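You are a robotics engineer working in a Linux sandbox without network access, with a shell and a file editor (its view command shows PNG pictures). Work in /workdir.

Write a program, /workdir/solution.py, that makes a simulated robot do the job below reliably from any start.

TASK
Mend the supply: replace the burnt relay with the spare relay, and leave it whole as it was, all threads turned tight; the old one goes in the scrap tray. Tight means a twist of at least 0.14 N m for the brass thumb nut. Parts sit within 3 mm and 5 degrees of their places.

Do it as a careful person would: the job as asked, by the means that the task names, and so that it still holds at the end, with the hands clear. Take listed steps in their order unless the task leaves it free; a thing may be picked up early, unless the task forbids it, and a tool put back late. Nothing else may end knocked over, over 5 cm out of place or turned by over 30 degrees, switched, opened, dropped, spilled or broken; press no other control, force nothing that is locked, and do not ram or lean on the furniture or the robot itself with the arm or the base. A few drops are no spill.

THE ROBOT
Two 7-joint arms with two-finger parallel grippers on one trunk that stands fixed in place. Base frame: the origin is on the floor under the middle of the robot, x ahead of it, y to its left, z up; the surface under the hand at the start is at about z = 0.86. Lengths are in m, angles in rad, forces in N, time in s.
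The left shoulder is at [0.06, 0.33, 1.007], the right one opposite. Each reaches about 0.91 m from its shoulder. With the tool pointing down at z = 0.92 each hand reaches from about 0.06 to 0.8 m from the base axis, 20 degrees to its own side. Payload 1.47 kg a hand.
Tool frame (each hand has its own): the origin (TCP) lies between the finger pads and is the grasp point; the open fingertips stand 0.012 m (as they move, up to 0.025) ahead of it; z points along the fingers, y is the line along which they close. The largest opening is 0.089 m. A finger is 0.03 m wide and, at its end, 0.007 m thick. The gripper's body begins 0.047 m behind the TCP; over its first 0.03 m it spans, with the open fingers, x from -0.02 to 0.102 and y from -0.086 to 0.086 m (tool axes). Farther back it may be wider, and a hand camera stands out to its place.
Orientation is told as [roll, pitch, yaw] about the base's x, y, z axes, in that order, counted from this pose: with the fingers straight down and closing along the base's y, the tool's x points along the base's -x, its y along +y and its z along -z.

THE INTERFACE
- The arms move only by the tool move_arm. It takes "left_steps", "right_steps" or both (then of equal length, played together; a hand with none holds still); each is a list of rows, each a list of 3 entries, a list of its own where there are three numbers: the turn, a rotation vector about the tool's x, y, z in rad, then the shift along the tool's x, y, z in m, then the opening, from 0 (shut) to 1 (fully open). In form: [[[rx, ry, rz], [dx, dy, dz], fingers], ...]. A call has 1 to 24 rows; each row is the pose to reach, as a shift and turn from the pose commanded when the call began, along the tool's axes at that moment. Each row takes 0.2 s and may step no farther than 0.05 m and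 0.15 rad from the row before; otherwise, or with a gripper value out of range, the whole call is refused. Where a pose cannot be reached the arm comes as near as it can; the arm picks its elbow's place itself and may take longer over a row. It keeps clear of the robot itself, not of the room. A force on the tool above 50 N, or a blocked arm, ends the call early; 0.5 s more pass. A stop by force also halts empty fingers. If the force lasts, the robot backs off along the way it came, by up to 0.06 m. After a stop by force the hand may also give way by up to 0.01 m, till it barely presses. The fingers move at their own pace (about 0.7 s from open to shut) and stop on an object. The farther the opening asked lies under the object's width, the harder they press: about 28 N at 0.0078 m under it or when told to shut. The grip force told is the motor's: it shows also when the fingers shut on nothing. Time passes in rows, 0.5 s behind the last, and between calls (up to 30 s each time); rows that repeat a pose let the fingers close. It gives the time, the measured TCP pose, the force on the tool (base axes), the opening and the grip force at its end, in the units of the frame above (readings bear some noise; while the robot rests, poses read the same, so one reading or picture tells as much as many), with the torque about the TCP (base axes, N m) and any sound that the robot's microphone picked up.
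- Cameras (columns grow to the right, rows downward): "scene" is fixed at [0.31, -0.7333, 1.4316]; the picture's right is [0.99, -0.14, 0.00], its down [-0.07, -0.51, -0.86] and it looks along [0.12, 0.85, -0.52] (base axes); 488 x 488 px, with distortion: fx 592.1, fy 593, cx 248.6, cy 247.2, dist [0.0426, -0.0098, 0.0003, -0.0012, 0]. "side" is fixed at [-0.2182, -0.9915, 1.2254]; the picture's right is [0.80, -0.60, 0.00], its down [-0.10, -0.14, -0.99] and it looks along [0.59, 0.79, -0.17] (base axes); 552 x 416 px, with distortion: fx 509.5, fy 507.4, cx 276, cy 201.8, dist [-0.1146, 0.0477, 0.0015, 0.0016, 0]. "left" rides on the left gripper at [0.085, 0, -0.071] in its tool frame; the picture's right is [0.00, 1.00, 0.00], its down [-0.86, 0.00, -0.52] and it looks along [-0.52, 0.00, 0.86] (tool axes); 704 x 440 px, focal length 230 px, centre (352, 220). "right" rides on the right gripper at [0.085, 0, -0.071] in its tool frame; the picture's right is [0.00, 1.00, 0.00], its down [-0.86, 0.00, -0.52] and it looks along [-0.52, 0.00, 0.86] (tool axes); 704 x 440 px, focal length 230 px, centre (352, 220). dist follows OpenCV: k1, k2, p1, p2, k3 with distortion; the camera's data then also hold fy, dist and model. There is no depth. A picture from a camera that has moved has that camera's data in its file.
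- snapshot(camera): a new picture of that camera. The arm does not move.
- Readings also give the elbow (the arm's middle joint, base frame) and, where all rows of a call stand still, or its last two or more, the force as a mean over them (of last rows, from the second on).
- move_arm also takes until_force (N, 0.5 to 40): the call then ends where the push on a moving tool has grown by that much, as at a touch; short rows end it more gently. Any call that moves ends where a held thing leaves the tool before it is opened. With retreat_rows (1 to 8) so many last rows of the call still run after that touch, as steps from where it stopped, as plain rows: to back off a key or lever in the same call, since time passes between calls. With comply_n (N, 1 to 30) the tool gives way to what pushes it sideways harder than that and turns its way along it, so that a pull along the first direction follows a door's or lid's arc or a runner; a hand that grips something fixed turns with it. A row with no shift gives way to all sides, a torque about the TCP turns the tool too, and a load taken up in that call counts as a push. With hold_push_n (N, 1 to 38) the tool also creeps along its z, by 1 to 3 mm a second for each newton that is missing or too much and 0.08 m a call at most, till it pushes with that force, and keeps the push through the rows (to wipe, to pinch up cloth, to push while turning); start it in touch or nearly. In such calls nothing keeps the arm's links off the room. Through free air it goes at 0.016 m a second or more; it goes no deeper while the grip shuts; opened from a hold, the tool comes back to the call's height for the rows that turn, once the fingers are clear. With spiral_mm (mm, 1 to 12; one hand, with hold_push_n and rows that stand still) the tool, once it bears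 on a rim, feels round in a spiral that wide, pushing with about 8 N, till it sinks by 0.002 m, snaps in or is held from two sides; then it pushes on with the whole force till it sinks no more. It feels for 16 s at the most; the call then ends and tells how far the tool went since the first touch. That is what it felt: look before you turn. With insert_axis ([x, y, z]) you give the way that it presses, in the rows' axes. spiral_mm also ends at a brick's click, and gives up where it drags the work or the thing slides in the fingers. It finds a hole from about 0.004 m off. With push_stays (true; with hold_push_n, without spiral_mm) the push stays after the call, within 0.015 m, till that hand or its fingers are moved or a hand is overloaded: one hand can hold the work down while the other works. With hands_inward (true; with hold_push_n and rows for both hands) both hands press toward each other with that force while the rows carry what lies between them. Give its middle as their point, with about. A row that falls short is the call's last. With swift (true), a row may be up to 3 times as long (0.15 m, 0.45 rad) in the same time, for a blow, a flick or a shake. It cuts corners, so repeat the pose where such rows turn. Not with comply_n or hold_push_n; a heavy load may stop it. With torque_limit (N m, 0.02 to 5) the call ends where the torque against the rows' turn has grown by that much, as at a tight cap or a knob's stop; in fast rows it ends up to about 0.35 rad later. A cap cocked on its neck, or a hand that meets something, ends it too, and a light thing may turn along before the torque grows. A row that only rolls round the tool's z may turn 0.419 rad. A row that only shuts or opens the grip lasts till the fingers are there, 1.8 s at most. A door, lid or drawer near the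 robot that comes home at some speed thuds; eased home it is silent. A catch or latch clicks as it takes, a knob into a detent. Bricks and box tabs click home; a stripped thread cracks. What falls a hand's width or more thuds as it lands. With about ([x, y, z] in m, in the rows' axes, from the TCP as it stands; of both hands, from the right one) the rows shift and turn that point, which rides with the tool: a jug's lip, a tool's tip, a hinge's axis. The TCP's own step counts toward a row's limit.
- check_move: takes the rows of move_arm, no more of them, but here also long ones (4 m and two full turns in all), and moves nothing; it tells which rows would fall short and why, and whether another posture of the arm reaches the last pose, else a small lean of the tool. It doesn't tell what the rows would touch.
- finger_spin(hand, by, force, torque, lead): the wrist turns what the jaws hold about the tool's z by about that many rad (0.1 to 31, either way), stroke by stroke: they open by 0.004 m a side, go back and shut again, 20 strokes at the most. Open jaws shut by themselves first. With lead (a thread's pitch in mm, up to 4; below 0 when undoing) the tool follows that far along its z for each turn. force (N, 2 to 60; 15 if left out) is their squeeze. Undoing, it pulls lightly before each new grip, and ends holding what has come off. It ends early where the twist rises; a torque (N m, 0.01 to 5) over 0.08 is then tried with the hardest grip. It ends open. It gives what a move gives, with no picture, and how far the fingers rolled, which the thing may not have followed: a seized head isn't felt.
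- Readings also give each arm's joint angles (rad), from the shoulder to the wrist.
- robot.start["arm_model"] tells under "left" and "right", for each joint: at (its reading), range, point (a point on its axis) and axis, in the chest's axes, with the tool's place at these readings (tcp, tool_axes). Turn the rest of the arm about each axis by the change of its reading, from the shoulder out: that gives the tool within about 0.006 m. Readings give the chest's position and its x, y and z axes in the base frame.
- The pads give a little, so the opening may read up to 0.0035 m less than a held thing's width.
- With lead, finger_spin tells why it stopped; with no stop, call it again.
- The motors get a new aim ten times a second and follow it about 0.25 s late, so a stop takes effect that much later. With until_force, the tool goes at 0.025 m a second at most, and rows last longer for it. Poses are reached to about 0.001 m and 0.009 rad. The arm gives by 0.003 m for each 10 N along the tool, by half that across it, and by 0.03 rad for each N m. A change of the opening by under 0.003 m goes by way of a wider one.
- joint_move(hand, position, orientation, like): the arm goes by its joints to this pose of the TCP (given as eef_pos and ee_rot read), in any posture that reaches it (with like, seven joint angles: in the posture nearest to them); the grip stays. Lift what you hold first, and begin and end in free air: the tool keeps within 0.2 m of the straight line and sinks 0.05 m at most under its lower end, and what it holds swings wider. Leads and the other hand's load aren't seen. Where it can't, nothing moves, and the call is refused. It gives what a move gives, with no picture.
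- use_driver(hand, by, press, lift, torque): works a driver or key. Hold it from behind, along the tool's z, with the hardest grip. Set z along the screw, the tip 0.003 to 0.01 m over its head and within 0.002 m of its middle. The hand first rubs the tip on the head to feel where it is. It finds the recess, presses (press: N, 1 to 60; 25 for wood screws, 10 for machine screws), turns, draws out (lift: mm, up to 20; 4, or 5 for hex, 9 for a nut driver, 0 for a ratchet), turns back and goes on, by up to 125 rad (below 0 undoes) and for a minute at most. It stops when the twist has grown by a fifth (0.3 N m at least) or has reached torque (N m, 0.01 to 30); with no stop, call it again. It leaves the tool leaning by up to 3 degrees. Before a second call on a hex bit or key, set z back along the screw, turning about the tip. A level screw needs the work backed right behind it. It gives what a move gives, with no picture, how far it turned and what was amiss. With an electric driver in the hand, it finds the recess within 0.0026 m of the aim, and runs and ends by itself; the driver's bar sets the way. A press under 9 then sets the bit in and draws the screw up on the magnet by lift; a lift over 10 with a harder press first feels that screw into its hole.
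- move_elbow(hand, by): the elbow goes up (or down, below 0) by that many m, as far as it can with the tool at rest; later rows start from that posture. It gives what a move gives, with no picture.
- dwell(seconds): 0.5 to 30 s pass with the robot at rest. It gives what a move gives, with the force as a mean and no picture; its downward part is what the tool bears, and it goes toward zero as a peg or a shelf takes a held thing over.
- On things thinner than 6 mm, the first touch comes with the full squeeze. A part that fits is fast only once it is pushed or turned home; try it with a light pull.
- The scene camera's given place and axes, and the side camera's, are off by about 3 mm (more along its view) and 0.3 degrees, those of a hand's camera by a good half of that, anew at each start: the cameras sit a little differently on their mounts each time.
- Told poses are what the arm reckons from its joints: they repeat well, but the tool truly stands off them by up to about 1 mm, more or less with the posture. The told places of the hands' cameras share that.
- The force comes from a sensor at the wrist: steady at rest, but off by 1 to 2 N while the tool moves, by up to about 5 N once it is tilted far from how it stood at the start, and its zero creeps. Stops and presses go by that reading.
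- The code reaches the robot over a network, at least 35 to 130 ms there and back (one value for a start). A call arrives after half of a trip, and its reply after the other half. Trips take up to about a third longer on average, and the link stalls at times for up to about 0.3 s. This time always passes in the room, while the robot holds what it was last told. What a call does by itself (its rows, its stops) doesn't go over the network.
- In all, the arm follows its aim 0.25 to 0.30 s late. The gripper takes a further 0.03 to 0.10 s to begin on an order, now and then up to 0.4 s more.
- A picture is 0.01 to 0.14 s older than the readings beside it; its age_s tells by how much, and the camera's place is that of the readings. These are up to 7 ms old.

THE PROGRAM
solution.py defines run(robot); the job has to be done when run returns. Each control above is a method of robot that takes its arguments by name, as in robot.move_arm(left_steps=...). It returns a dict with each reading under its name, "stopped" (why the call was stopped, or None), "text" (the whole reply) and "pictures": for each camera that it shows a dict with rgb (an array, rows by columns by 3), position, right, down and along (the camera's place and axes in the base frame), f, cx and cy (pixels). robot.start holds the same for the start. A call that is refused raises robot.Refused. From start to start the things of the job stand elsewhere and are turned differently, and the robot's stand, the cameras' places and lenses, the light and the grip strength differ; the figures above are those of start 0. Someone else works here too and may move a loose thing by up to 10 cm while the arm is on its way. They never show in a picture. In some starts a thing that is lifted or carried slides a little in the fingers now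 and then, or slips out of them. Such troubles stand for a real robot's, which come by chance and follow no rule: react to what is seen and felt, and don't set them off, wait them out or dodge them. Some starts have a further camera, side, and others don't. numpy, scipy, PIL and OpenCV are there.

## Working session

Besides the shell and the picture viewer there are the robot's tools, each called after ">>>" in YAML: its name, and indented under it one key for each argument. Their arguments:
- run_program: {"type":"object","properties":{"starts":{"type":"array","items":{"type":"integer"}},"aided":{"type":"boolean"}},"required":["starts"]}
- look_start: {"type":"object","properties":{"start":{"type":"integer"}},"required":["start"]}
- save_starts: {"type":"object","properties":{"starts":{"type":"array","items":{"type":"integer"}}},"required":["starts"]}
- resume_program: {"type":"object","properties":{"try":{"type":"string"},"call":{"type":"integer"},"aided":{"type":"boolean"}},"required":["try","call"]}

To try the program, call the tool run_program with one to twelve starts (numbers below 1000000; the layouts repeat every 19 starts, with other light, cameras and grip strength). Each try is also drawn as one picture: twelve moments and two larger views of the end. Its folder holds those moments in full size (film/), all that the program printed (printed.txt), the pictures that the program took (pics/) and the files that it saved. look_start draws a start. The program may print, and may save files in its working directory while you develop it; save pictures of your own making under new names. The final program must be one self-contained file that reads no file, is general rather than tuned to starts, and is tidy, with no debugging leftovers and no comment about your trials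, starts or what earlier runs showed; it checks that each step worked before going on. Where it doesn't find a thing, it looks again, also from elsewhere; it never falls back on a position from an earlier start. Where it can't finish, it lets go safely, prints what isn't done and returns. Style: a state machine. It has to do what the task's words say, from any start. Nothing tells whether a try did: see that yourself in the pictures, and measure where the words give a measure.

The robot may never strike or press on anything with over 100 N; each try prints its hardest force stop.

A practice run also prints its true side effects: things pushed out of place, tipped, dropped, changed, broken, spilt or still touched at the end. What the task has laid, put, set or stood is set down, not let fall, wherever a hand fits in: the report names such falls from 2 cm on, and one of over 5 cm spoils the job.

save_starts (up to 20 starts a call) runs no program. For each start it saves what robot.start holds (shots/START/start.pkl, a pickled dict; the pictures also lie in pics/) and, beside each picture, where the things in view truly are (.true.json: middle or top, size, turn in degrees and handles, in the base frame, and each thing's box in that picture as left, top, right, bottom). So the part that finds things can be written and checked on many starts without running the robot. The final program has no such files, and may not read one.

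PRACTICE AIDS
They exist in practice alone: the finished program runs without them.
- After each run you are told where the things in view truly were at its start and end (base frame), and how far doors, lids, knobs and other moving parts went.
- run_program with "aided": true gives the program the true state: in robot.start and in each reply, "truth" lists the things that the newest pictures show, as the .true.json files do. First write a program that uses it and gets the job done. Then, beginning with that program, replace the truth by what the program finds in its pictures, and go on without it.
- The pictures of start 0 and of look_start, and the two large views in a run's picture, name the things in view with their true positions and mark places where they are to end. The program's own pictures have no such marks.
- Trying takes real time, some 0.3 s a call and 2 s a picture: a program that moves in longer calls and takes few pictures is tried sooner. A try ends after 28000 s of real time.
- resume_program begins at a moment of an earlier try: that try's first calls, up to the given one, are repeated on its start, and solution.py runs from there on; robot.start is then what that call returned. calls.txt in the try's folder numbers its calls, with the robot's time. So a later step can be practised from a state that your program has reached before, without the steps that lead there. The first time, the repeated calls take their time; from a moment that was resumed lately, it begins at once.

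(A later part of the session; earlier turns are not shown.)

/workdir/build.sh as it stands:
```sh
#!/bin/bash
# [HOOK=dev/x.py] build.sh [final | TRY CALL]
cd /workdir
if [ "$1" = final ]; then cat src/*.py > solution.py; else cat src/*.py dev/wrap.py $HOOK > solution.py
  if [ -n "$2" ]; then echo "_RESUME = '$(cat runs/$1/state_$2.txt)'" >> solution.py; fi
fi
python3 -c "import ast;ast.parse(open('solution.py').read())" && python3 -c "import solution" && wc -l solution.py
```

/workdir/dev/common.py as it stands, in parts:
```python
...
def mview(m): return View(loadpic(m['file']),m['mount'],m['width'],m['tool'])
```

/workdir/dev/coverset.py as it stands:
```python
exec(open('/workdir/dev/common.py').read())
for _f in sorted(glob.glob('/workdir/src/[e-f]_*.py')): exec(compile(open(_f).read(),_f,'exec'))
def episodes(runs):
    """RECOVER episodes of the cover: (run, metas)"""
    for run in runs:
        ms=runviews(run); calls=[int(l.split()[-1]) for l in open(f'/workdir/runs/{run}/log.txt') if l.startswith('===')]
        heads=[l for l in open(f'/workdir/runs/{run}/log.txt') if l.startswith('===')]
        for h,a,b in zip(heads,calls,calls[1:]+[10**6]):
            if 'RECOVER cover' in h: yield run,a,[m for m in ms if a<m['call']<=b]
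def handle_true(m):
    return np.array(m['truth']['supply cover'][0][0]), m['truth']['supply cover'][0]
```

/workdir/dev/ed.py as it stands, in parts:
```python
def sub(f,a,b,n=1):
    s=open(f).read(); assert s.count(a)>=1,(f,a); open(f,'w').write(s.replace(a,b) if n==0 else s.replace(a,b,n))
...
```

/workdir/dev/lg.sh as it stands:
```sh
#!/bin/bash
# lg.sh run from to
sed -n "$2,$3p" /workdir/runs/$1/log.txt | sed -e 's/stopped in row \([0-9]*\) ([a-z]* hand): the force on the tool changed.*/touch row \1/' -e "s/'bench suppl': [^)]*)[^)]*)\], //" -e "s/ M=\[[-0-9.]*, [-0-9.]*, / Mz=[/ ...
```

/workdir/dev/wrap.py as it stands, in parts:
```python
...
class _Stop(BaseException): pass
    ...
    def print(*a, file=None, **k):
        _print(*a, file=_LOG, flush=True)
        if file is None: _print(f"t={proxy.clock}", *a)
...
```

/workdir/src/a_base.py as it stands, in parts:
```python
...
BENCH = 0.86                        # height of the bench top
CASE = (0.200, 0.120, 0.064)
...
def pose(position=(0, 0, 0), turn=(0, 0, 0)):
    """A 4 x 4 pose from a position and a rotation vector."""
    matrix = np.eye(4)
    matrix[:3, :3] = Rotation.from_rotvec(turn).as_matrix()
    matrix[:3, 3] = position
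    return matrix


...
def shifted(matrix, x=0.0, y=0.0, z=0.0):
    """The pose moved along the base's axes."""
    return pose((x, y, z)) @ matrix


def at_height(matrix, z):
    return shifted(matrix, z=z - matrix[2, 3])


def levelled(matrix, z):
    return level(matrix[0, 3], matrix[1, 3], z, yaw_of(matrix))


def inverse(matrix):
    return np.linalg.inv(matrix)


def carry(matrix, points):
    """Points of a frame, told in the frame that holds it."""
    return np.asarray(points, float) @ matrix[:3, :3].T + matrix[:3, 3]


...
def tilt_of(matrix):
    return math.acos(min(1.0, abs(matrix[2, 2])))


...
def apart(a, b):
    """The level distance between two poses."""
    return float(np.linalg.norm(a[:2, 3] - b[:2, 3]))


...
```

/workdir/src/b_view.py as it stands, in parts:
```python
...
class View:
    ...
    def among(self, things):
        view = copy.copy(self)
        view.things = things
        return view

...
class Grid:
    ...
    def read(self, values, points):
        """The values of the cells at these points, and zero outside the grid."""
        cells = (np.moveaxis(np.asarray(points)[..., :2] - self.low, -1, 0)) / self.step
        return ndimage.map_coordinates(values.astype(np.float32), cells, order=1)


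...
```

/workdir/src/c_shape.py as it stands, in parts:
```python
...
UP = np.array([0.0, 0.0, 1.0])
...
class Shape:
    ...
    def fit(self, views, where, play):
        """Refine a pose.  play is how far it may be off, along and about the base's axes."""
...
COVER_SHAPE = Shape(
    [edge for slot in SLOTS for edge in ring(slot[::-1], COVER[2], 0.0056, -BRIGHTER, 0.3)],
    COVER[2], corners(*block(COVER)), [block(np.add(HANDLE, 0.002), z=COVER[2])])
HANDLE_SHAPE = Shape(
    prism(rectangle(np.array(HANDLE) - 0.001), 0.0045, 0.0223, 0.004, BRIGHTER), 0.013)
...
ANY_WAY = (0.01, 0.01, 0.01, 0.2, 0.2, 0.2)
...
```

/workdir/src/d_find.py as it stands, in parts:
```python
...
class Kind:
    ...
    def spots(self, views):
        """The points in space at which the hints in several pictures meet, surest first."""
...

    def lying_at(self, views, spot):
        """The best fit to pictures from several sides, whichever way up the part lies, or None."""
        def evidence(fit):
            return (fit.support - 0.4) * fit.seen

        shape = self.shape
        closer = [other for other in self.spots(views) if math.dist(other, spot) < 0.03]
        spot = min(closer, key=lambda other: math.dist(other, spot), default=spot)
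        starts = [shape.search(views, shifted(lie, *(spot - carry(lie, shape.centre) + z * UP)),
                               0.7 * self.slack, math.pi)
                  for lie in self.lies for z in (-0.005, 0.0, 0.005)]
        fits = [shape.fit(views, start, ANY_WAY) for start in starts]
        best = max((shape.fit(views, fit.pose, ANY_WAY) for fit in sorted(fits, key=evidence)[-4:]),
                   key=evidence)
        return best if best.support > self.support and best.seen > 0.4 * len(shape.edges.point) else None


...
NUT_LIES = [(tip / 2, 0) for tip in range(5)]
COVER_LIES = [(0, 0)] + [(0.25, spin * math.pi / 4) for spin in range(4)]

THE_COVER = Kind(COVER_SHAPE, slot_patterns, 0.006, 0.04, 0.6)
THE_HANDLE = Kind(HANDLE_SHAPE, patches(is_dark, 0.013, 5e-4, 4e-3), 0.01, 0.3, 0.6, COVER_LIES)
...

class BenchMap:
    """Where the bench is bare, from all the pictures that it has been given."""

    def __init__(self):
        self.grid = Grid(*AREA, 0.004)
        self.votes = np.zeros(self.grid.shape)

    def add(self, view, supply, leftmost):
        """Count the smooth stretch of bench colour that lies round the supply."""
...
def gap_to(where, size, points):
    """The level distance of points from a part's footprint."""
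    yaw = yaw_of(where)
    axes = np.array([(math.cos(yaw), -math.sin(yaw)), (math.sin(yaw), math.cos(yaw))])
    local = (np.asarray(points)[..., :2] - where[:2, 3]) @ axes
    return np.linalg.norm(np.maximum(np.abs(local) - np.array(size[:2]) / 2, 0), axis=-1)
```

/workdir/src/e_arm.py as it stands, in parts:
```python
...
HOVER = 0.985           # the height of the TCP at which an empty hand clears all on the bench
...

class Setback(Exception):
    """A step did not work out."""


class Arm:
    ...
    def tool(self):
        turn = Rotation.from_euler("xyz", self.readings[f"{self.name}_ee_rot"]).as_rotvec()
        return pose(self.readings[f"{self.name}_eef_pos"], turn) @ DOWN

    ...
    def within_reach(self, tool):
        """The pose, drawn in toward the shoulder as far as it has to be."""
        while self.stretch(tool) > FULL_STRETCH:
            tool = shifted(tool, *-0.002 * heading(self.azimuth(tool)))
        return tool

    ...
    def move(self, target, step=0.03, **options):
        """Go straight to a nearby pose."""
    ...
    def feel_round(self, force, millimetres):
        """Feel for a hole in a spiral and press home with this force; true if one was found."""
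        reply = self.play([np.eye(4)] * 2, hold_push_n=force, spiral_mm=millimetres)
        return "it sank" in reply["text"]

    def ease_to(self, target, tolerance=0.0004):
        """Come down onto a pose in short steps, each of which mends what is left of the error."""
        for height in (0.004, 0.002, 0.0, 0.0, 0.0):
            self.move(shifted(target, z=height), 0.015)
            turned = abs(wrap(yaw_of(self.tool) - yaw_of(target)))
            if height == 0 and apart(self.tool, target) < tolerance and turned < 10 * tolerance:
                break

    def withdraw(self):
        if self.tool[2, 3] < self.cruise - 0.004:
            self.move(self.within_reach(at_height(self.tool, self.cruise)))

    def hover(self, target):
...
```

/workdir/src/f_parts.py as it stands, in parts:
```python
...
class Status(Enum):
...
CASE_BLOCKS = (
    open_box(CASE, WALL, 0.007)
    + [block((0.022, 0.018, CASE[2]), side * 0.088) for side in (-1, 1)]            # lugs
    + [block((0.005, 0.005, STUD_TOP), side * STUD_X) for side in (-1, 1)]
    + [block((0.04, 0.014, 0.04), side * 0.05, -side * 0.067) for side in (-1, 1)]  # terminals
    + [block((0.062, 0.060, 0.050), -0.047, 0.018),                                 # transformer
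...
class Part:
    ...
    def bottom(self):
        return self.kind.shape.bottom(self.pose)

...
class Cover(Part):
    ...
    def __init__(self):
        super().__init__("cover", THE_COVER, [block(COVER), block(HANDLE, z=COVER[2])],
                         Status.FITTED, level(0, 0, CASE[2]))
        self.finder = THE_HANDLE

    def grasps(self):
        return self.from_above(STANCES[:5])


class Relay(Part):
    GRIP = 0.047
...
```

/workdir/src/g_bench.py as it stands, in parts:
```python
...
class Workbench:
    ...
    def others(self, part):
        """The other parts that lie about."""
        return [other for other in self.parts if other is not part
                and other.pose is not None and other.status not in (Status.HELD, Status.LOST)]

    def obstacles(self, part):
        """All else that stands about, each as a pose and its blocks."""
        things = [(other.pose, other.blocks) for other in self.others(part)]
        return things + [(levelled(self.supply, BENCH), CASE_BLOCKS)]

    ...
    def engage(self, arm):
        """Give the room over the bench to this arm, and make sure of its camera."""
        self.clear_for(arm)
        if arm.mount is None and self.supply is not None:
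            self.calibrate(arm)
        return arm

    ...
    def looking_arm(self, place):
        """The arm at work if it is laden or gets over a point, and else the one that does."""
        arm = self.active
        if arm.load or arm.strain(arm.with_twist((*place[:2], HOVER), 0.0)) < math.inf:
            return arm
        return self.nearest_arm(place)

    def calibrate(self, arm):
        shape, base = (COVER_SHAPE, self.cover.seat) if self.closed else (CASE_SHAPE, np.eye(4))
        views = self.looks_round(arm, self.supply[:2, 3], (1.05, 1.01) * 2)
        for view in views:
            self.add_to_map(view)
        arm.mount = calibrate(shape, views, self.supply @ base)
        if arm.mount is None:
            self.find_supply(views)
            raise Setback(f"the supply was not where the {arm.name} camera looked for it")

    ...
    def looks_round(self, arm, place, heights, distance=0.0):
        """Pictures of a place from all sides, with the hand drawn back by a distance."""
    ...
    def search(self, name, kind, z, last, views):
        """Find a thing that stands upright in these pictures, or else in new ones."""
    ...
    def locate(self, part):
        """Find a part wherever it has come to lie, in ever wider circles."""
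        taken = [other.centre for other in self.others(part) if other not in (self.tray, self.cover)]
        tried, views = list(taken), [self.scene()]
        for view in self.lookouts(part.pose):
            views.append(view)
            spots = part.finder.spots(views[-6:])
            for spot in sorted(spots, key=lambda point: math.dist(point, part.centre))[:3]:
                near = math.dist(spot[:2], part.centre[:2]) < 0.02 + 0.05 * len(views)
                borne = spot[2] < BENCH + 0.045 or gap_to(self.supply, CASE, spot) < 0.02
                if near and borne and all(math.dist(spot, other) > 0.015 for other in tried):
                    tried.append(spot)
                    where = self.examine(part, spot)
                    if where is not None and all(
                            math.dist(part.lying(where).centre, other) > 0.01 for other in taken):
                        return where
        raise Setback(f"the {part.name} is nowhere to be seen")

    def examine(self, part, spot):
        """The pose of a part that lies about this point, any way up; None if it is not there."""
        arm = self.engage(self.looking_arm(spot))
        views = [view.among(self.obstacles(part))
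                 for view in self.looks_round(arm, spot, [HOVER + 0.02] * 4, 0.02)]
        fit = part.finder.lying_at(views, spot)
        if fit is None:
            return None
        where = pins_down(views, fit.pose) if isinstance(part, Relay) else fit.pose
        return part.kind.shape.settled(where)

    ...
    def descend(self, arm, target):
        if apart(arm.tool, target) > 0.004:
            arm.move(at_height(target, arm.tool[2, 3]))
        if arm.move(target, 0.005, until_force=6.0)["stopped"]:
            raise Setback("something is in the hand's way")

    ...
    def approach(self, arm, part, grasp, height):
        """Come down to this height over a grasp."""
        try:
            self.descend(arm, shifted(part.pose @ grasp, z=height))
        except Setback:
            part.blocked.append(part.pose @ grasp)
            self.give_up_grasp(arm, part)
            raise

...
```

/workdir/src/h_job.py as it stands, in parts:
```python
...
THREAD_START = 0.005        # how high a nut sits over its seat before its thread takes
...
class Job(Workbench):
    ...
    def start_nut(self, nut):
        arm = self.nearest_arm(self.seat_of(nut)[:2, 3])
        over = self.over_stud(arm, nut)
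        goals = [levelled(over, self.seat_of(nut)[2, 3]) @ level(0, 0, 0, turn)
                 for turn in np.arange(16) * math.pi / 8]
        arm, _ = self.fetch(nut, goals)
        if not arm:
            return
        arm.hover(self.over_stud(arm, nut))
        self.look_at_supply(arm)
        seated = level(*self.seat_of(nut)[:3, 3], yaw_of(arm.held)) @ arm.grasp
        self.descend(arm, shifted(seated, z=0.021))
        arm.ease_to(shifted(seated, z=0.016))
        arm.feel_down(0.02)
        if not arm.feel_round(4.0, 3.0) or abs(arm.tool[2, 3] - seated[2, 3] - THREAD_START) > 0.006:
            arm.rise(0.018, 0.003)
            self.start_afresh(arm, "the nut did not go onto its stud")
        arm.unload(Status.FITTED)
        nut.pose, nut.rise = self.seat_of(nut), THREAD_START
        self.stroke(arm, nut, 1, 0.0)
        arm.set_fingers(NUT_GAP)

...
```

View /workdir/v/a.png

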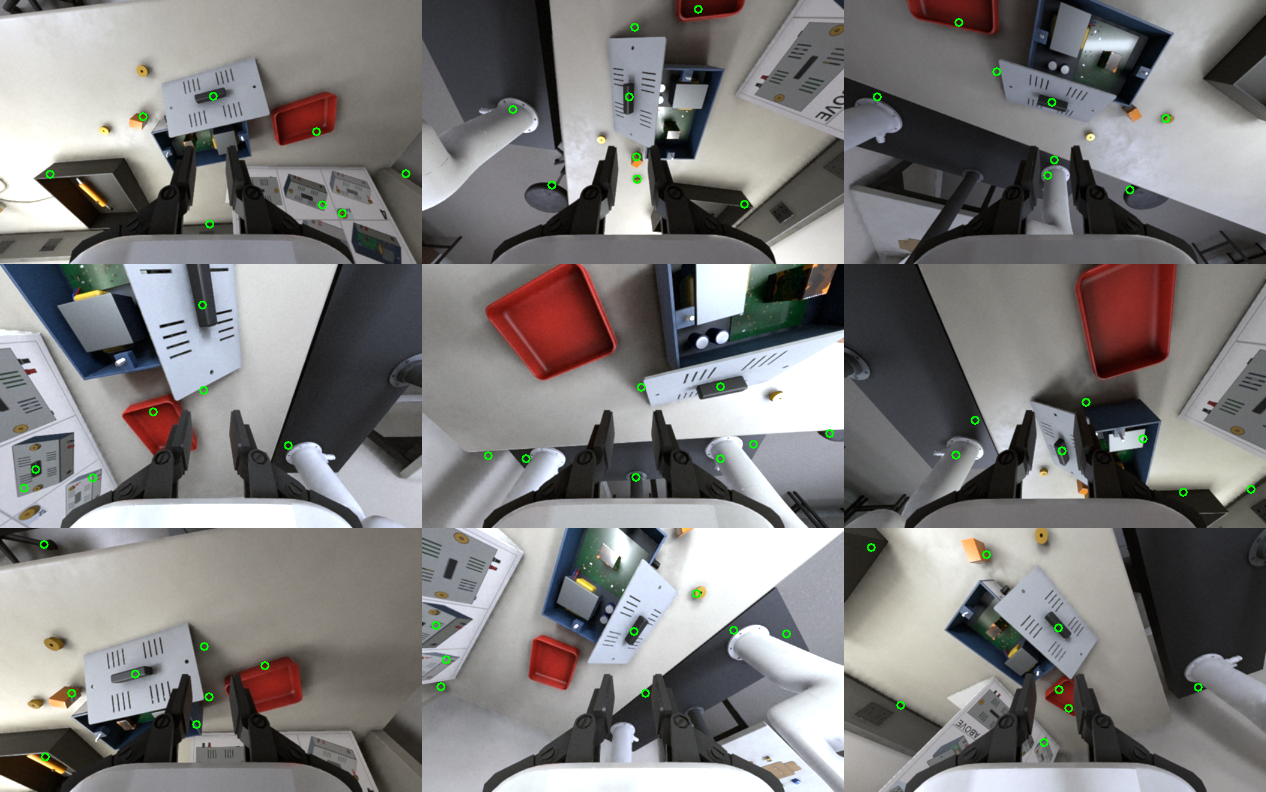

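```bash
cd /workdir && cp -r src old/src_029 && cat dev/ed.py && cat > /tmp/e.py <<'E'
exec(open('/workdir/dev/ed.py').read())
sub(D,'''    def lying_at(self, views, spot):
        """The best fit to pictures from several sides, whichever way up the part lies, or None."""
        def evidence(fit):
            return (fit.support - 0.4) * fit.seen

        shape = self.shape
        closer = [other for other in self.spots(views) if math.dist(other, spot) < 0.03]
        spot = min(closer, key=lambda other: math.dist(other, spot), default=spot)
        starts = [shape.search(views, shifted(lie, *(spot - carry(lie, shape.centre) + z * UP)),
                               0.7 * self.slack, math.pi)
                  for lie in self.lies for z in (-0.005, 0.0, 0.005)]
        fits = [shape.fit(views, start, ANY_WAY) for start in starts]
''','''    def lying_at(self, views, spot):
        """The best fit to pictures from several sides, whichever way up the part lies, or None."""
        closer = [other for other in self.spots(views) if math.dist(other, spot) < 0.03]
        spot = min(closer, key=lambda other: math.dist(other, spot), default=spot)
        guesses = [shifted(lie, *(spot - carry(lie, self.shape.centre) + z * UP))
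                   for lie in self.lies for z in (-0.005, 0.0, 0.005)]
        return self.best_of(views, guesses, 0.7 * self.slack, math.pi)

    def best_of(self, views, guesses, radius, swing):
        def evidence(fit):
            return (fit.support - 0.4) * fit.seen

        shape = self.shape
        fits = [shape.fit(views, shape.search(views, guess, radius, swing), ANY_WAY) for guess in guesses]
''')
sub(D,'''COVER_LIES = [(0, 0)] + [(0.25, spin * math.pi / 4) for spin in range(4)]''','''COVER_LIES = [(0, 0)] + [(tip / 4, spin * math.pi / 4) for tip in (1, 2) for spin in range(4)]''')
sub(D,'''class BenchMap:''','''def by_slots(views, cover):
    """The cover's fit from its handle's pose, which tells little of the roll about the handle."""
    pivot = pose(HANDLE_SHAPE.centre)
    guesses = [cover @ pivot @ pose(turn=(roll, 0, 0)) @ inverse(pivot)
               for roll in np.linspace(-0.6, 0.6, 17)]
    return THE_COVER.best_of(views, guesses, 0.003, 0.05)


class BenchMap:''')
E
python3 /tmp/e.py; cat > dev/t_cover.py <<'E'
exec(open('/workdir/dev/coverset.py').read())
runs=sorted(os.path.basename(d) for d in glob.glob('/workdir/runs/*') if os.path.basename(d)>=sys.argv[1] and os.path.exists(d+'/views.jsonl'))
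ims=[]; n=0
for run,a,ms in episodes(runs):
    close=[m for m in ms if abs(m['tool'][2,3]-1.005)<0.002 and m['mount'] is not None]
    for k in range(0,len(close)-3,4):
        g=close[k:k+4]
        spot=np.mean([(m['tool']@pose((-0.02,0,0)))[:3,3] for m in g],0)
        c,t=handle_true(g[-1]); d=math.dist(spot[:2],c[:2])
        n+=1
        if d>0.03 and n%5: continue
        S=levelled(g[-1]['supply'],BENCH); vs=[mview(m).among([(S,CASE_BLOCKS)]) for m in g]
        spot[2]=c[2] if d<0.03 else 0.9
        t0=time.time(); f=THE_HANDLE.lying_at(vs,spot); t1=time.time()
        THE_COVER.support=0; s=f and by_slots(vs,f.pose); t2=time.time()
        def txt(f): return 'NONE' if f is None else f"tilt {np.degrees(tilt_of(f.pose)):.0f} err {np.round(1000*(carry(f.pose,(0,0,0.0115))-c))} bot {COVER_SHAPE.bottom(f.pose):.3f} s={f.support:.2f} n={f.seen:.0f}"
        print(run[4:],a,f"d{1000*d:.0f} true {t[2]} |",txt(f),'|',txt(s),f"{t1-t0:.0f}+{t2-t1:.0f}s",flush=True)
E
timeout 560 python3 dev/t_cover.py 029
```

```text
def sub(f,a,b,n=1):
    s=open(f).read(); assert s.count(a)>=1,(f,a); open(f,'w').write(s.replace(a,b) if n==0 else s.replace(a,b,n))
def between(f,a,b,new):
    s=open(f).read(); i=s.index(a); j=s.index(b,i) if b else len(s); open(f,'w').write(s[:i]+new+s[j:])
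A,B,C,D,E,F,G,H=['/workdir/src/'+n+'.py' for n in 'a_base b_view c_shape d_find e_arm f_parts g_bench h_job'.split()]
start28 148 d3 true 39 | tilt 37 err [ 1. -1. -1.] bot 0.861 s=0.97 n=172 | tilt 39 err [ 0. -1. -1.] bot 0.860 s=0.99 n=372 27+3s
start28 240 d122 true 39 | NONE | NONE 27+0s
start28 362 d4 true 39 | tilt 39 err [-0.  1.  0.] bot 0.860 s=0.94 n=174 | tilt 39 err [-0.  1.  0.] bot 0.860 s=0.99 n=332 28+3s
start28 387 d124 true 39 | NONE | NONE 22+0s
start28 485 d3 true 39 | tilt 38 err [0. 1. 1.] bot 0.861 s=0.98 n=169 | tilt 40 err [-0.  1.  1.] bot 0.861 s=0.99 n=335 27+3s
start28 510 d111 true 40 | NONE | NONE 27+0s
start28 592 d3 true 40 | tilt 39 err [-0.  1.  1.] bot 0.860 s=0.97 n=168 | tilt 40 err [-0.  1.  1.] bot 0.860 s=0.99 n=332 37+3s
start28 617 d7 true 40 | tilt 38 err [ 1. -1. -1.] bot 0.860 s=0.98 n=171 | tilt 40 err [ 1. -1. -0.] bot 0.860 s=0.99 n=384 33+3s
start28 617 d93 true 40 | NONE | NONE 32+0s
start28 743 d3 true 40 | tilt 39 err [-0.  1.  0.] bot 0.861 s=0.96 n=169 | tilt 40 err [-0.  1.  1.] bot 0.861 s=0.99 n=333 33+4s
start29 141 d7 true 0 | tilt 0 err [ 1. -1. -0.] bot 0.923 s=0.92 n=150 | tilt 0 err [ 1. -1.  0.] bot 0.924 s=1.00 n=352 37+3s
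start29 288 d8 true 0 | tilt 0 err [ 1. -1. -0.] bot 0.859 s=1.00 n=176 | tilt 0 err [ 1. -1.  1.] bot 0.860 s=1.00 n=478 23+3s
start32 144 d93 true 26 | NONE | NONE 25+0s
start32 245 d5 true 26 | tilt 27 err [ 1.  1. -1.] bot 0.856 s=0.90 n=174 | tilt 26 err [ 1.  1. -0.] bot 0.860 s=1.00 n=410 23+3s
start32 369 d5 true 10 | tilt 11 err [ 1.  1. -1.] bot 0.858 s=0.95 n=176 | tilt 10 err [1. 1. 0.] bot 0.860 s=1.00 n=459 18+2s
start34 144 d2 true 36 | tilt 34 err [ 0. -1. -0.] bot 0.859 s=0.96 n=175 | tilt 36 err [ 0. -1.  0.] bot 0.860 s=0.99 n=344 25+2s
start34 167 d1 true 36 | tilt 35 err [ 0. -1. -0.] bot 0.860 s=0.97 n=174 | tilt 36 err [ 0. -1.  0.] bot 0.860 s=0.99 n=347 27+3s
start34 215 d1 true 36 | tilt 35 err [ 1. -1. -0.] bot 0.860 s=0.97 n=174 | tilt 36 err [ 0. -1.  0.] bot 0.860 s=0.99 n=344 29+3s
start34 266 d62 true 36 | NONE | NONE 19+0s
```

```bash
cd /workdir && cat > /tmp/e.py <<'E'
exec(open('/workdir/dev/ed.py').read())
sub(E,'''class Setback(Exception):''','''def drawn_up(tool, height):
    """The tool's pose so much higher, on a way that runs edgeways with its pads."""
    way = UP - tool[2, 1] * tool[:3, 1]
    return shifted(tool, *way * height / way[2])


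class Setback(Exception):''')
sub(E,'''            self.move(shifted(target, z=height), 0.015)''','''            self.move(drawn_up(target, height), 0.015)''')
sub(E,'''        if self.tool[2, 3] < self.cruise - 0.004:
            self.move(self.within_reach(at_height(self.tool, self.cruise)))
''','''        height = self.cruise - self.tool[2, 3]
        if height > 0.004:
            above = shifted(self.tool, z=height) if self.load else drawn_up(self.tool, height)
            self.move(self.within_reach(above))
''')
sub(E,'''    def ease_to(self''','''    def is_caught(self, way):
        """Whether the held part is stopped on both sides when it is moved a little along a way."""
        middle = self.tool
        stops = [self.move(shifted(middle, *side * 0.003 * way), 0.0005, until_force=3.0)["stopped"]
                 for side in (1, -1)]
        self.move(middle)
        return all(stops)

    def ease_to(self''')
sub(G,'''        if apart(arm.tool, target) > 0.004:
            arm.move(at_height(target, arm.tool[2, 3]))
        if arm.move(target, 0.005''','''        above = drawn_up(target, arm.tool[2, 3] - target[2, 3])
        if apart(arm.tool, above) > 0.004:
            arm.move(above)
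        if arm.move(target, 0.005''')
sub(G,'''self.descend(arm, shifted(part.pose @ grasp, z=height))''','''self.descend(arm, drawn_up(part.pose @ grasp, height))''')
sub(G,'''gap_to(self.supply, CASE, spot) < 0.02
''','''gap_to(self.supply, CASE, spot) < part.size[0]
''')
sub(G,'''        arm = self.engage(self.looking_arm(spot))
        views = [view.among(self.obstacles(part))
                 for view in self.looks_round(arm, spot, [HOVER + 0.02] * 4, 0.02)]
        fit = part.finder.lying_at(views, spot)
''','''        arm = self.looking_arm(spot)
        with suppress(Setback):     # the part may hide what the camera is checked against
            self.engage(arm)
        views = [view.among(self.obstacles(part))
                 for view in self.looks_round(arm, spot, [HOVER + 0.02] * 4, 0.02)]
        fit = part.finder.lying_at(views, spot)
        if fit and part is self.cover:
            fit = by_slots(views, fit.pose)
''')
sub(G,'''        arm.mount = calibrate(shape, views, self.supply @ base)''','''        loose = [(part.pose, part.blocks) for part in self.others(None) if part.status is Status.LOOSE]
        arm.mount = calibrate(shape, [view.among(loose) for view in views], self.supply @ base)''')
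sub(F,'''        self.finder = THE_HANDLE
''','''        self.finder = THE_HANDLE

    @property
    def quarters(self):
        """None to speak of: however it leans, the hand that has its handle rights it."""
        return 0
''')
sub(H,'''        if not arm.feel_round(4.0, 3.0) or abs(arm.tool[2, 3] - seated[2, 3] - THREAD_START) > 0.006:
''','''        lengthways = self.supply[:3, 0]
        caught = arm.is_caught(lengthways) or arm.feel_round(4.0, 3.0) or arm.is_caught(lengthways)
        if not caught or abs(arm.tool[2, 3] - seated[2, 3] - THREAD_START) > 0.006:
''')
E
python3 /tmp/e.py; grep -n "===" runs/029_start28/log.txt | sed -n 7,10p; ./build.sh 029_start28 148
```

```text
155:=== PARK_COVER cover t=248.1 call 141
164:=== RECOVER cover t=257.6 call 148
236:=== PARK_COVER cover t=430.8 call 234
246:=== RECOVER cover t=464.4 call 240
2136 solution.py
```

>>> resume_program:
  try: "029_start28"
  call: 148
  aided: true

```text
start 28: the program ran to its end; ended at 928 s after 384 calls; force stops 0; side effects: none; picture: runs/030_start28/film.png
truly, at the start (base frame, m): bench supply case middle [0.507, -0.177, 0.898], turned -81.0 degrees; supply cover middle [0.515, -0.176, 0.935], turned -81.0 degrees; spare relay middle [0.461, -0.324, 0.881], turned -24.0 degrees; brass thumb nut middle [0.501, -0.091, 0.933], turned -81.0 degrees; brass thumb nut middle [0.529, -0.261, 0.933], turned -81.0 degrees; burnt relay middle [0.521, -0.212, 0.894], turned -81.0 degrees; scrap top [0.498, 0.06, 0.864], turned 106.0 degrees; scrap tray middle [0.498, 0.06, 0.875], turned 106.0 degrees; supply leaflet middle [0.762, 0.085, 0.993], turned -96.0 degrees
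truly, at the end (base frame, m): bench supply case middle [0.507, -0.177, 0.898], turned -81.0 degrees; supply cover middle [0.515, -0.175, 0.935], turned -81.0 degrees; spare relay middle [0.521, -0.212, 0.894], turned 99.0 degrees; brass thumb nut middle [0.501, -0.091, 0.933], turned 147.0 degrees; brass thumb nut middle [0.528, -0.261, 0.933], turned 112.0 degrees; burnt relay middle [0.498, 0.063, 0.885], turned -45.0 degrees; scrap top [0.498, 0.06, 0.864], turned 106.0 degrees
t=335.0 PARK_COVER: the cover slipped out of the fingers.
t=697.6 A nut is on its seat and bears a twist of 0.28 N m.
t=723.8 START_NUT: the nut slipped out of the fingers.
t=909.4 A nut is on its seat and bears a twist of 0.25 N m.
t=928.4 The supply is mended.
```

```bash
cd /workdir && grep -n "===" runs/030_start28/log.txt | cut -c1-60; dev/lg.sh 030_start28 15 48 240
```

```text
1:=== RECOVER cover t=257.6 call 148
19:=== PARK_COVER cover t=280.9 call 168
37:=== RECOVER cover t=335.0 call 183
53:=== PARK_COVER cover t=353.4 call 200
78:=== FIND_SOCKET None t=416.6 call 220
83:=== PULL_RELAY burnt relay t=421.7 call 224
98:=== SCRAP_RELAY burnt relay t=441.3 call 236
110:=== PLUG_SPARE spare relay t=457.8 call 247
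150:=== FIT_COVER cover t=504.4 call 279
186:=== START_NUT nut t=542.6 call 311
223:=== TIGHTEN_NUT nut t=591.4 call 343
287:=== START_NUT nut t=697.6 call 399
310:=== RECOVER nut t=723.8 call 418
326:=== START_NUT nut t=745.7 call 435
360:=== TIGHTEN_NUT nut t=801.2 call 464
422:=== INSPECT None t=909.4 call 518
  168 t=280.9 SNAP#7 right truth {spare relay: [([0.461, -0.324, 0.881], -24.0, 0)], brass thumb: [([0.359, -0.285, 0.866], 68.0, 0), ([0.485, -0.429, 0.866], 166.0, 0)], burnt relay: [([0.521, -0.211, 0.894], -81.0, 0)], scrap tray: [([0.4
    lying_at s=0.97 n=171
    examine cover [ 0.412 -0.149  0.906] -> [0.4186 -0.1523 0.8979 yaw 99.69 tilt 39.08]
    locate cover -> [0.4186 -0.1523 0.8979 yaw 99.69 tilt 39.08] centre [ 0.4168 -0.1526  0.9003] axis [-0.62 -0.1   0.78]
=== PARK_COVER cover t=280.9 call 168
    grasp cover right [0.0000 0.0000 0.0300 yaw 180.00 tilt 0.00] clear 19.1
  169 t=312.1 move_ r {n: 1, rz: 0.0, d: [0.0, 0.0, 0.0], o: np.float64(28.0)} p=[0.4064, -0.1679, 1.0054] r=[-0.002, -0.002, 1.314] F=[0.1, 0.5, 0.1] Mz=[0.0] w=0.0281 g=0.0
  170 t=317.3 joint r {} p=[0.4005, -0.1555, 0.9849] r=[0.681, 0.0, -1.401] F=[0.1, 1.0, -0.3] Mz=[-0.08] w=0.0281 g=0.1
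  172 t=318.4 SNAP#8 right truth {spare relay: [([0.461, -0.324, 0.881], -24.0, 0)], brass thumb: [([0.359, -0.285, 0.866], 68.0, 0), ([0.485, -0.429, 0.866], 166.0, 0)], burnt relay: [([0.521, -0.211, 0.894], -81.0, 0)], scrap tray: [([0.4
    near THE_COVER from [0.4186 -0.1523 0.8979 yaw 99.69 tilt 39.08] -> [0.4184 -0.1526 0.8979 yaw 99.68 tilt 39.08] s=0.98 n=119 d=0.19
  173 t=320.9 move_ r {n: 2, rz: -0.003, d: [-0.4, -40.7, -32.9], o: np.float64(28.0)} p=[0.3484, -0.1648, 0.9848] r=[0.684, 0.0, -1.403] F=[0.0, 0.8, -0.2] Mz=[-0.08] w=0.0281 g=0.1
  174 t=324.8 move_ r {until_force: 6.0, n: 16, rz: -0.001, d: [0.4, 0.3, 75.8], o: np.float64(28.0)} p=[0.3955, -0.1558, 0.9265] r=[0.681, -0.002, -1.401] F=[-0.2, 1.1, -0.4] Mz=[-0.11] w=0.0281 g=0.1
  175 t=325.7 move_ r {n: 1, rz: 0.002, d: [-0.6, -0.0, 1.6], o: np.float64(28.0)} p=[0.3961, -0.1568, 0.9254] r=[0.681, -0.002, -1.401] F=[0.2, 1.0, -0.4] Mz=[-0.09] w=0.0281 g=0.1
  176 t=326.6 move_ r {n: 1, rz: 0.002, d: [0.4, 0.3, 3.1], o: np.float64(28.0)} p=[0.3993, -0.1562, 0.9232] r=[0.681, -0.002, -1.401] F=[0.1, 0.8, -0.3] Mz=[-0.08] w=0.0281 g=0.0
  177 t=327.4 move_ r {n: 1, rz: 0.002, d: [0.4, -0.8, 1.9], o: np.float64(28.0)} p=[0.3999, -0.155, 0.9212] r=[0.681, -0.002, -1.401] F=[0.1, 0.9, -0.5] Mz=[-0.09] w=0.0281 g=0.1
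  178 t=328.3 move_ r {n: 1, rz: 0.002, d: [-0.7, -0.2, -0.2], o: np.float64(28.0)} p=[0.3991, -0.1561, 0.9213] r=[0.682, -0.002, -1.412] F=[0.0, 1.2, -0.4] Mz=[-0.1] w=0.0281 g=0.0
  179 t=329.2 move_ r {n: 1, rz: -0.007, d: [0.3, 0.5, 0.5], o: np.float64(28.0)} p=[0.3998, -0.1554, 0.9211] r=[0.681, -0.002, -1.402] F=[0.0, 1.0, -0.5] Mz=[-0.1] w=0.0281 g=0.0
  180 t=330.5 move_ r {n: 1, rz: 0.0, d: [0.0, 0.0, 0.0], o: 0.0} p=[0.3996, -0.1554, 0.9209] r=[0.681, -0.002, -1.402] F=[-2.5, 1.0, -0.2] Mz=[-0.27] w=0.0141 g=27.6
    free_place cover -> [0.3420 -0.0940 0.8600 yaw 84.93 tilt 0.00]
  181 t=332.6 move_ r {n: 4, rz: -0.0, d: [-0.2, 58.7, -72.4], o: 0.0} p=[0.3992, -0.1562, 1.014] r=[0.686, -0.002, -1.401] F=[0.0, 1.0, -0.5] Mz=[-0.09] w=0.0 g=22.8
  183 t=335.0 move_ r {n: 1, rz: 0.0, d: [0.0, 0.0, 0.0], o: 35.0} p=[0.3993, -0.1563, 1.0142] r=[0.686, -0.002, -1.401] F=[0.1, 1.1, -0.6] Mz=[-0.1] w=0.035 g=0.1
PARK_COVER: the cover slipped out of the fingers.
=== RECOVER cover t=335.0 call 183
  184 t=335.0 SNAP#9 scene truth {spare relay: [([0.461, -0.324, 0.881], -24.0, 0)], brass thumb: [([0.359, -0.285, 0.866], 68.0, 0), ([0.485, -0.429, 0.866], 166.0, 0)], burnt relay: [([0.521, -0.211, 0.894], -81.0, 0)], scrap tray: [([0.4
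  185 t=337.1 joint r {} p=[0.4186, -0.1536, 1.0998] r=[0.002, 0.007, -0.079] F=[-0.2, 0.3, -0.1] Mz=[0.0] w=0.035 g=0.0
  187 t=338.4 SNAP#10 right truth {spare relay: [([0.461, -0.324, 0.881], -24.0, 0)], brass thumb: [([0.359, -0.285, 0.866], 68.0, 0), ([0.485, -0.429, 0.866], 166.0, 0)], burnt relay: [([0.521, -0.211, 0.894], -81.0, 0)], scrap tray: [([0.
  188 t=339.5 move_ r {n: 1, rz: 0.0, d: [0.0, 0.0, 0.0], o: 35.0} p=[0.4183, -0.1533, 1.1] r=[0.0, 0.005, -0.08] F=[-0.4, 0.3, 0.0] Mz=[0.0] w=0.035 g=0.0
  189 t=340.8 joint r {} p=[0.3856, -0.1467, 1.0047] r=[0.0, -0.001, -0.37] F=[-0.3, 0.5, 0.1] Mz=[0.0] w=0.035 g=0.0
  191 t=341.9 SNAP#11 right truth {spare relay: [([0.461, -0.324, 0.881], -24.0, 0)], brass thumb: [([0.359, -0.285, 0.866], 68.0, 0), ([0.485, -0.429, 0.866], 166.0, 0)], burnt relay: [([0.521, -0.211, 0.894], -81.0, 0)], scrap tray: [([0.
  192 t=344.6 joint r {} p=[0.4096, -0.1344, 1.0052] r=[-0.004, -0.002, -1.869] F=[-0.3, 0.5, 0.2] Mz=[0.0] w=0.035 g=0.1
  194 t=345.8 SNAP#12 right truth {spare relay: [([0.461, -0.324, 0.881], -24.0, 0)], brass thumb: [([0.359, -0.285, 0.866], 68.0, 0), ([0.485, -0.429, 0.866], 166.0, 0)], burnt relay: [([0.521, -0.211, 0.894], -81.0, 0)], scrap tray: [([0.
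  195 t=348.5 joint r {} p=[0.4232, -0.1607, 1.005] r=[-0.004, -0.002, 2.817] F=[-0.1, 0.4, 0.0] Mz=[0.0] w=0.035 g=0.0
  197 t=349.6 SNAP#13 right truth {spare relay: [([0.461, -0.324, 0.881], -24.0, 0)], brass thumb: [([0.359, -0.285, 0.866], 68.0, 0), ([0.485, -0.429, 0.866], 166.0, 0)], burnt relay: [([0.521, -0.211, 0.894], -81.0, 0)], scrap tray: [([0.
  198 t=352.3 joint r {} p=[0.3987, -0.1735, 1.005] r=[-0.005, -0.002, 1.314] F=[0.1, 0.2, 0.0] Mz=[0.0] w=0.035 g=0.0
```

```bash
cd /workdir && dev/lg.sh 030_start28 50 52 200; dev/lg.sh 030_start28 212 222 200; dev/lg.sh 030_start28 349 359 200; grep -n "===" runs/029_start34/log.txt | sed -n 7,9p; grep -n "===" runs/029_start35/log.txt | sed -n 7,16p; ./build.sh 029_start34 144
```

```text
    lying_at s=0.96 n=173
    examine cover [ 0.404 -0.154  0.892] -> [0.4072 -0.1566 0.8941 yaw 99.72 tilt 34.37]
    locate cover -> [0.4072 -0.1566 0.8941 yaw 99.72 tilt 34.37] centre [ 0.4055 -0.1569  0.8965] axis [-0.56 -0.09  0.83]
  336 t=577.5 move_ r {until_force: 3.0, n: 14, rz: 0.0, d: [0.0, 0.1, 20.0], o: 0.0} p=[0.5034, -0.0916, 0.9635] r=[-0.003, 0.0, 1.735] F=[-0.7, 0.2, 0.5] Mz=[-0.01] w=0.0217 g=27.5
      > touch row 7
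  337 t=579.4 move_ r {until_force: 3.0, n: 6, rz: -0.0, d: [3.0, 0.0, -0.0], o: 0.0} p=[0.5037, -0.0938, 0.9634] r=[-0.003, 0.0, 1.735] F=[-0.4, 0.2, -0.1] Mz=[-0.01] w=0.0217 g=28.1
  338 t=582.3 move_ r {until_force: 3.0, n: 11, rz: -0.0, d: [-5.2, -0.1, -0.1], o: 0.0} p=[0.5023, -0.089, 0.9633] r=[-0.003, 0.0, 1.735] F=[-0.5, -0.2, 0.1] Mz=[0.0] w=0.0217 g=28.3
  339 t=583.1 move_ r {n: 1, rz: -0.0, d: [2.7, -0.7, -0.2], o: 0.0} p=[0.5042, -0.0917, 0.9635] r=[-0.003, 0.0, 1.735] F=[-0.6, 0.0, 0.6] Mz=[0.0] w=0.0217 g=27.8
  340 t=588.3 move_ r {hold_push_n: 4.0, spiral_mm: 3.0, n: 2, rz: 0.0, d: [0.0, 0.0, 0.0], o: 0.0} p=[0.5011, -0.0906, 0.9581] r=[0.004, -0.004, 1.737] F=[-0.4, 1.0, 0.5] Mz=[0.0] w=0.0217 g=28.2
      > the right tool went since the first touch: [-0.003, 0.0007, -0.0054]
      > stopped in row 2 (right hand): it sank and bears again, or is held from two sides; the commanded pose is now the measured one
  341 t=589.2 move_ r {n: 1, rz: 0.0, d: [0.0, 0.0, 0.0], o: 0.0} p=[0.5011, -0.0906, 0.9581] r=[0.005, -0.004, 1.737] F=[-0.6, 0.5, 0.1] Mz=[-0.02] w=0.0217 g=28.0
  342 t=590.3 move_ r {n: 2, rz: 0.698, d: [0.0, 0.0, 0.1], o: 0.0} p=[0.5015, -0.0907, 0.958] r=[0.003, -0.004, 1.038] F=[-0.2, 0.2, 0.2] Mz=[0.02] w=0.0217 g=27.7
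  343 t=591.4 move_ r {n: 1, rz: 0.0, d: [0.0, 0.0, 0.0], o: 34.0} p=[0.5015, -0.0907, 0.9582] r=[0.003, -0.004, 1.038] F=[-0.3, 0.1, 0.1] Mz=[-0.02] w=0.0346 g=0.0
  457 t=785.9 move_ r {until_force: 3.0, n: 14, rz: 0.0, d: [0.2, 0.1, 20.0], o: 0.0} p=[0.5298, -0.259, 0.9625] r=[-0.007, -0.009, -1.416] F=[-0.8, 0.1, 0.2] Mz=[0.01] w=0.0213 g=27.5
      > touch row 7
  458 t=788.0 move_ r {until_force: 3.0, n: 7, rz: 0.0, d: [-3.0, 0.0, 0.0], o: 0.0} p=[0.5294, -0.262, 0.9622] r=[-0.007, -0.009, -1.416] F=[-0.6, 0.2, -0.3] Mz=[0.01] w=0.0213 g=27.9
  459 t=791.1 move_ r {until_force: 3.0, n: 12, rz: 0.0, d: [5.9, 0.8, -0.3], o: 0.0} p=[0.5301, -0.2563, 0.9629] r=[-0.007, -0.009, -1.416] F=[-0.8, -0.2, -0.4] Mz=[0.01] w=0.0213 g=27.9
  460 t=791.9 move_ r {n: 1, rz: 0.0, d: [-2.6, -0.7, 0.4], o: 0.0} p=[0.5292, -0.2592, 0.9625] r=[-0.007, -0.009, -1.416] F=[-0.5, 0.3, -0.4] Mz=[0.01] w=0.0213 g=28.2
  461 t=796.4 move_ r {hold_push_n: 4.0, spiral_mm: 3.0, n: 2, rz: 0.0, d: [0.0, 0.0, 0.0], o: 0.0} p=[0.5282, -0.261, 0.9571] r=[-0.007, -0.011, -1.416] F=[-0.3, -0.6, 0.2] Mz=[0.0] w=0.0213 g=27.4
      > the right tool went since the first touch: [-0.0011, -0.0016, -0.005]
      > stopped in row 2 (right hand): it sank and bears again, or is held from two sides; the commanded pose is now the measured one
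  462 t=797.3 move_ r {n: 1, rz: 0.0, d: [0.0, 0.0, 0.0], o: 0.0} p=[0.5282, -0.261, 0.9571] r=[-0.007, -0.011, -1.416] F=[-0.6, -0.4, 0.1] Mz=[0.0] w=0.0213 g=28.5
  463 t=800.2 move_ r {n: 11, rz: -2.104, d: [0.0, 0.0, 0.5], o: 0.0} p=[0.5283, -0.2608, 0.9564] r=[-0.004, 0.012, 0.691] F=[-0.4, -0.2, 0.2] Mz=[0.0] w=0.0213 g=28.2
  464 t=801.2 move_ r {n: 1, rz: 0.0, d: [0.0, 0.0, 0.0], o: 34.0} p=[0.5283, -0.2608, 0.9564] r=[-0.004, 0.012, 0.693] F=[-0.6, 0.0, -0.1] Mz=[0.01] w=0.0346 g=0.0
151:=== PARK_COVER cover t=246.3 call 137
160:=== RECOVER cover t=255.4 call 144
177:=== PARK_COVER cover t=273.5 call 161
149:=== PARK_COVER cover t=230.7 call 135
158:=== RECOVER cover t=239.1 call 142
227:=== FIND_SOCKET None t=361.0 call 227
235:=== PULL_RELAY burnt relay t=382.8 call 234
254:=== SCRAP_RELAY burnt relay t=406.7 call 250
267:=== PLUG_SPARE spare relay t=422.0 call 262
311:=== FIT_COVER cover t=471.6 call 298
334:=== RECOVER cover t=500.1 call 318
378:=== FIT_COVER cover t=584.1 call 369
392:=== RECOVER cover t=623.3 call 380
2136 solution.py
```

>>> resume_program:
  try: "029_start34"
  call: 144
  aided: true

```text
start 34: the program ran to its end; ended at 1096 s after 443 calls; force stops 0; side effects: none; picture: runs/031_start34/film.png
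truly, at the start (base frame, m): bench supply case middle [0.465, -0.158, 0.898], turned -51.0 degrees; supply cover middle [0.471, -0.153, 0.935], turned -51.0 degrees; spare relay middle [0.433, -0.361, 0.881], turned -58.0 degrees; brass thumb nut middle [0.417, -0.086, 0.933], turned -51.0 degrees; brass thumb nut middle [0.526, -0.219, 0.933], turned -51.0 degrees; burnt relay middle [0.494, -0.181, 0.894], turned -51.0 degrees; scrap top [0.449, 0.13, 0.864], turned -90.0 degrees; scrap tray middle [0.449, 0.13, 0.875], turned -90.0 degrees
truly, at the end (base frame, m): bench supply case middle [0.464, -0.159, 0.898], turned -51.0 degrees; supply cover middle [0.47, -0.154, 0.935], turned -51.0 degrees; spare relay middle [0.492, -0.181, 0.895], turned -51.0 degrees; brass thumb nut middle [0.416, -0.087, 0.933], turned -157.0 degrees; brass thumb nut middle [0.524, -0.221, 0.933], turned 118.0 degrees; burnt relay middle [0.447, 0.129, 0.885], turned 0.0 degrees; scrap top [0.449, 0.13, 0.864], turned -90.0 degrees
t=403.2 PLUG_SPARE: the spare relay is not where it was.
t=680.4 PLUG_SPARE: the spare relay is not seen to be home.
t=925.9 A nut is on its seat and bears a twist of 0.22 N m.
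t=1076.2 A nut is on its seat and bears a twist of 0.22 N m.
t=1096.2 The supply is mended.
```

```bash
cd /workdir && grep -n -E "===|locate|examine|grasp |height|free_place" runs/031_start34/log.txt | cut -c1-170 | sed -n 9,48p
```

```text
52:    grasp burnt relay right [0.0000 0.0000 0.0470 yaw -0.00 tilt 0.00] clear 25.0
67:=== SCRAP_RELAY burnt relay t=376.9 call 202
80:=== PLUG_SPARE spare relay t=394.9 call 214
81:    grasp spare relay right [0.0000 0.0000 0.0470 yaw 180.00 tilt 0.00] clear 67.7
90:=== RECOVER spare relay t=403.2 call 221
104:    examine spare relay [ 0.407 -0.383  0.867] -> [0.4267 -0.3681 0.8738 yaw 94.94 tilt 90.00]
105:    locate spare relay -> [0.4267 -0.3681 0.8738 yaw 94.94 tilt 90.00] centre [ 0.4079 -0.3831  0.8738] axis [-0.78 -0.62  0.  ]
106:=== PLUG_SPARE spare relay t=422.3 call 238
107:    grasp spare relay right [-0.0000 -0.0132 0.0240 yaw 90.00 tilt 90.00] clear 15.8
120:    free_place spare relay -> [0.4881 -0.7017 0.8738 yaw 4.03 tilt 90.00]
130:=== RECOVER spare relay t=485.5 call 258
150:    examine spare relay [ 0.473 -0.684  0.872] -> [0.4890 -0.7015 0.8738 yaw 90.76 tilt 90.00]
151:    locate spare relay -> [0.4890 -0.7015 0.8738 yaw 90.76 tilt 90.00] centre [ 0.4709 -0.6857  0.8738] axis [-0.75  0.66  0.  ]
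152:=== TURN_UP spare relay t=517.1 call 283
168:=== RECOVER spare relay t=571.6 call 297
186:    examine spare relay [ 0.472 -0.698  0.875] -> [0.4702 -0.6875 0.8600 yaw 49.05 tilt 0.00]
187:    locate spare relay -> [0.4702 -0.6875 0.8600 yaw 49.05 tilt 0.00] centre [ 0.4702 -0.6875  0.884 ] axis [0. 0. 1.]
188:=== PLUG_SPARE spare relay t=598.1 call 319
189:    grasp spare relay right [0.0000 0.0000 0.0470 yaw -0.00 tilt 0.00] clear 87.9
227:    height spare relay 2.83
229:=== RECOVER spare relay t=680.4 call 351
243:    examine spare relay [ 0.494 -0.18   0.895] -> [0.4926 -0.1817 0.8738 yaw -51.02 tilt 0.00]
244:    locate spare relay -> [0.4926 -0.1817 0.8738 yaw -51.02 tilt 0.00] centre [ 0.4926 -0.1817  0.8978] axis [-0.  0.  1.]
245:=== FIT_COVER cover t=702.6 call 368
246:    grasp cover right [0.0000 0.0000 0.0300 yaw 180.00 tilt 0.00] clear 31.4
284:=== START_NUT nut t=777.9 call 403
285:    grasp nut right [0.0000 0.0000 0.0275 yaw -0.00 tilt 0.00] clear 19.5
319:=== TIGHTEN_NUT nut t=817.9 call 433
381:    height nut -0.30
383:=== START_NUT nut t=925.9 call 489
384:    grasp nut right [0.0000 0.0000 0.0270 yaw 22.50 tilt 0.00] clear 16.3
419:=== TIGHTEN_NUT nut t=970.1 call 520
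478:    height nut -0.04
480:=== INSPECT None t=1076.2 call 573
```

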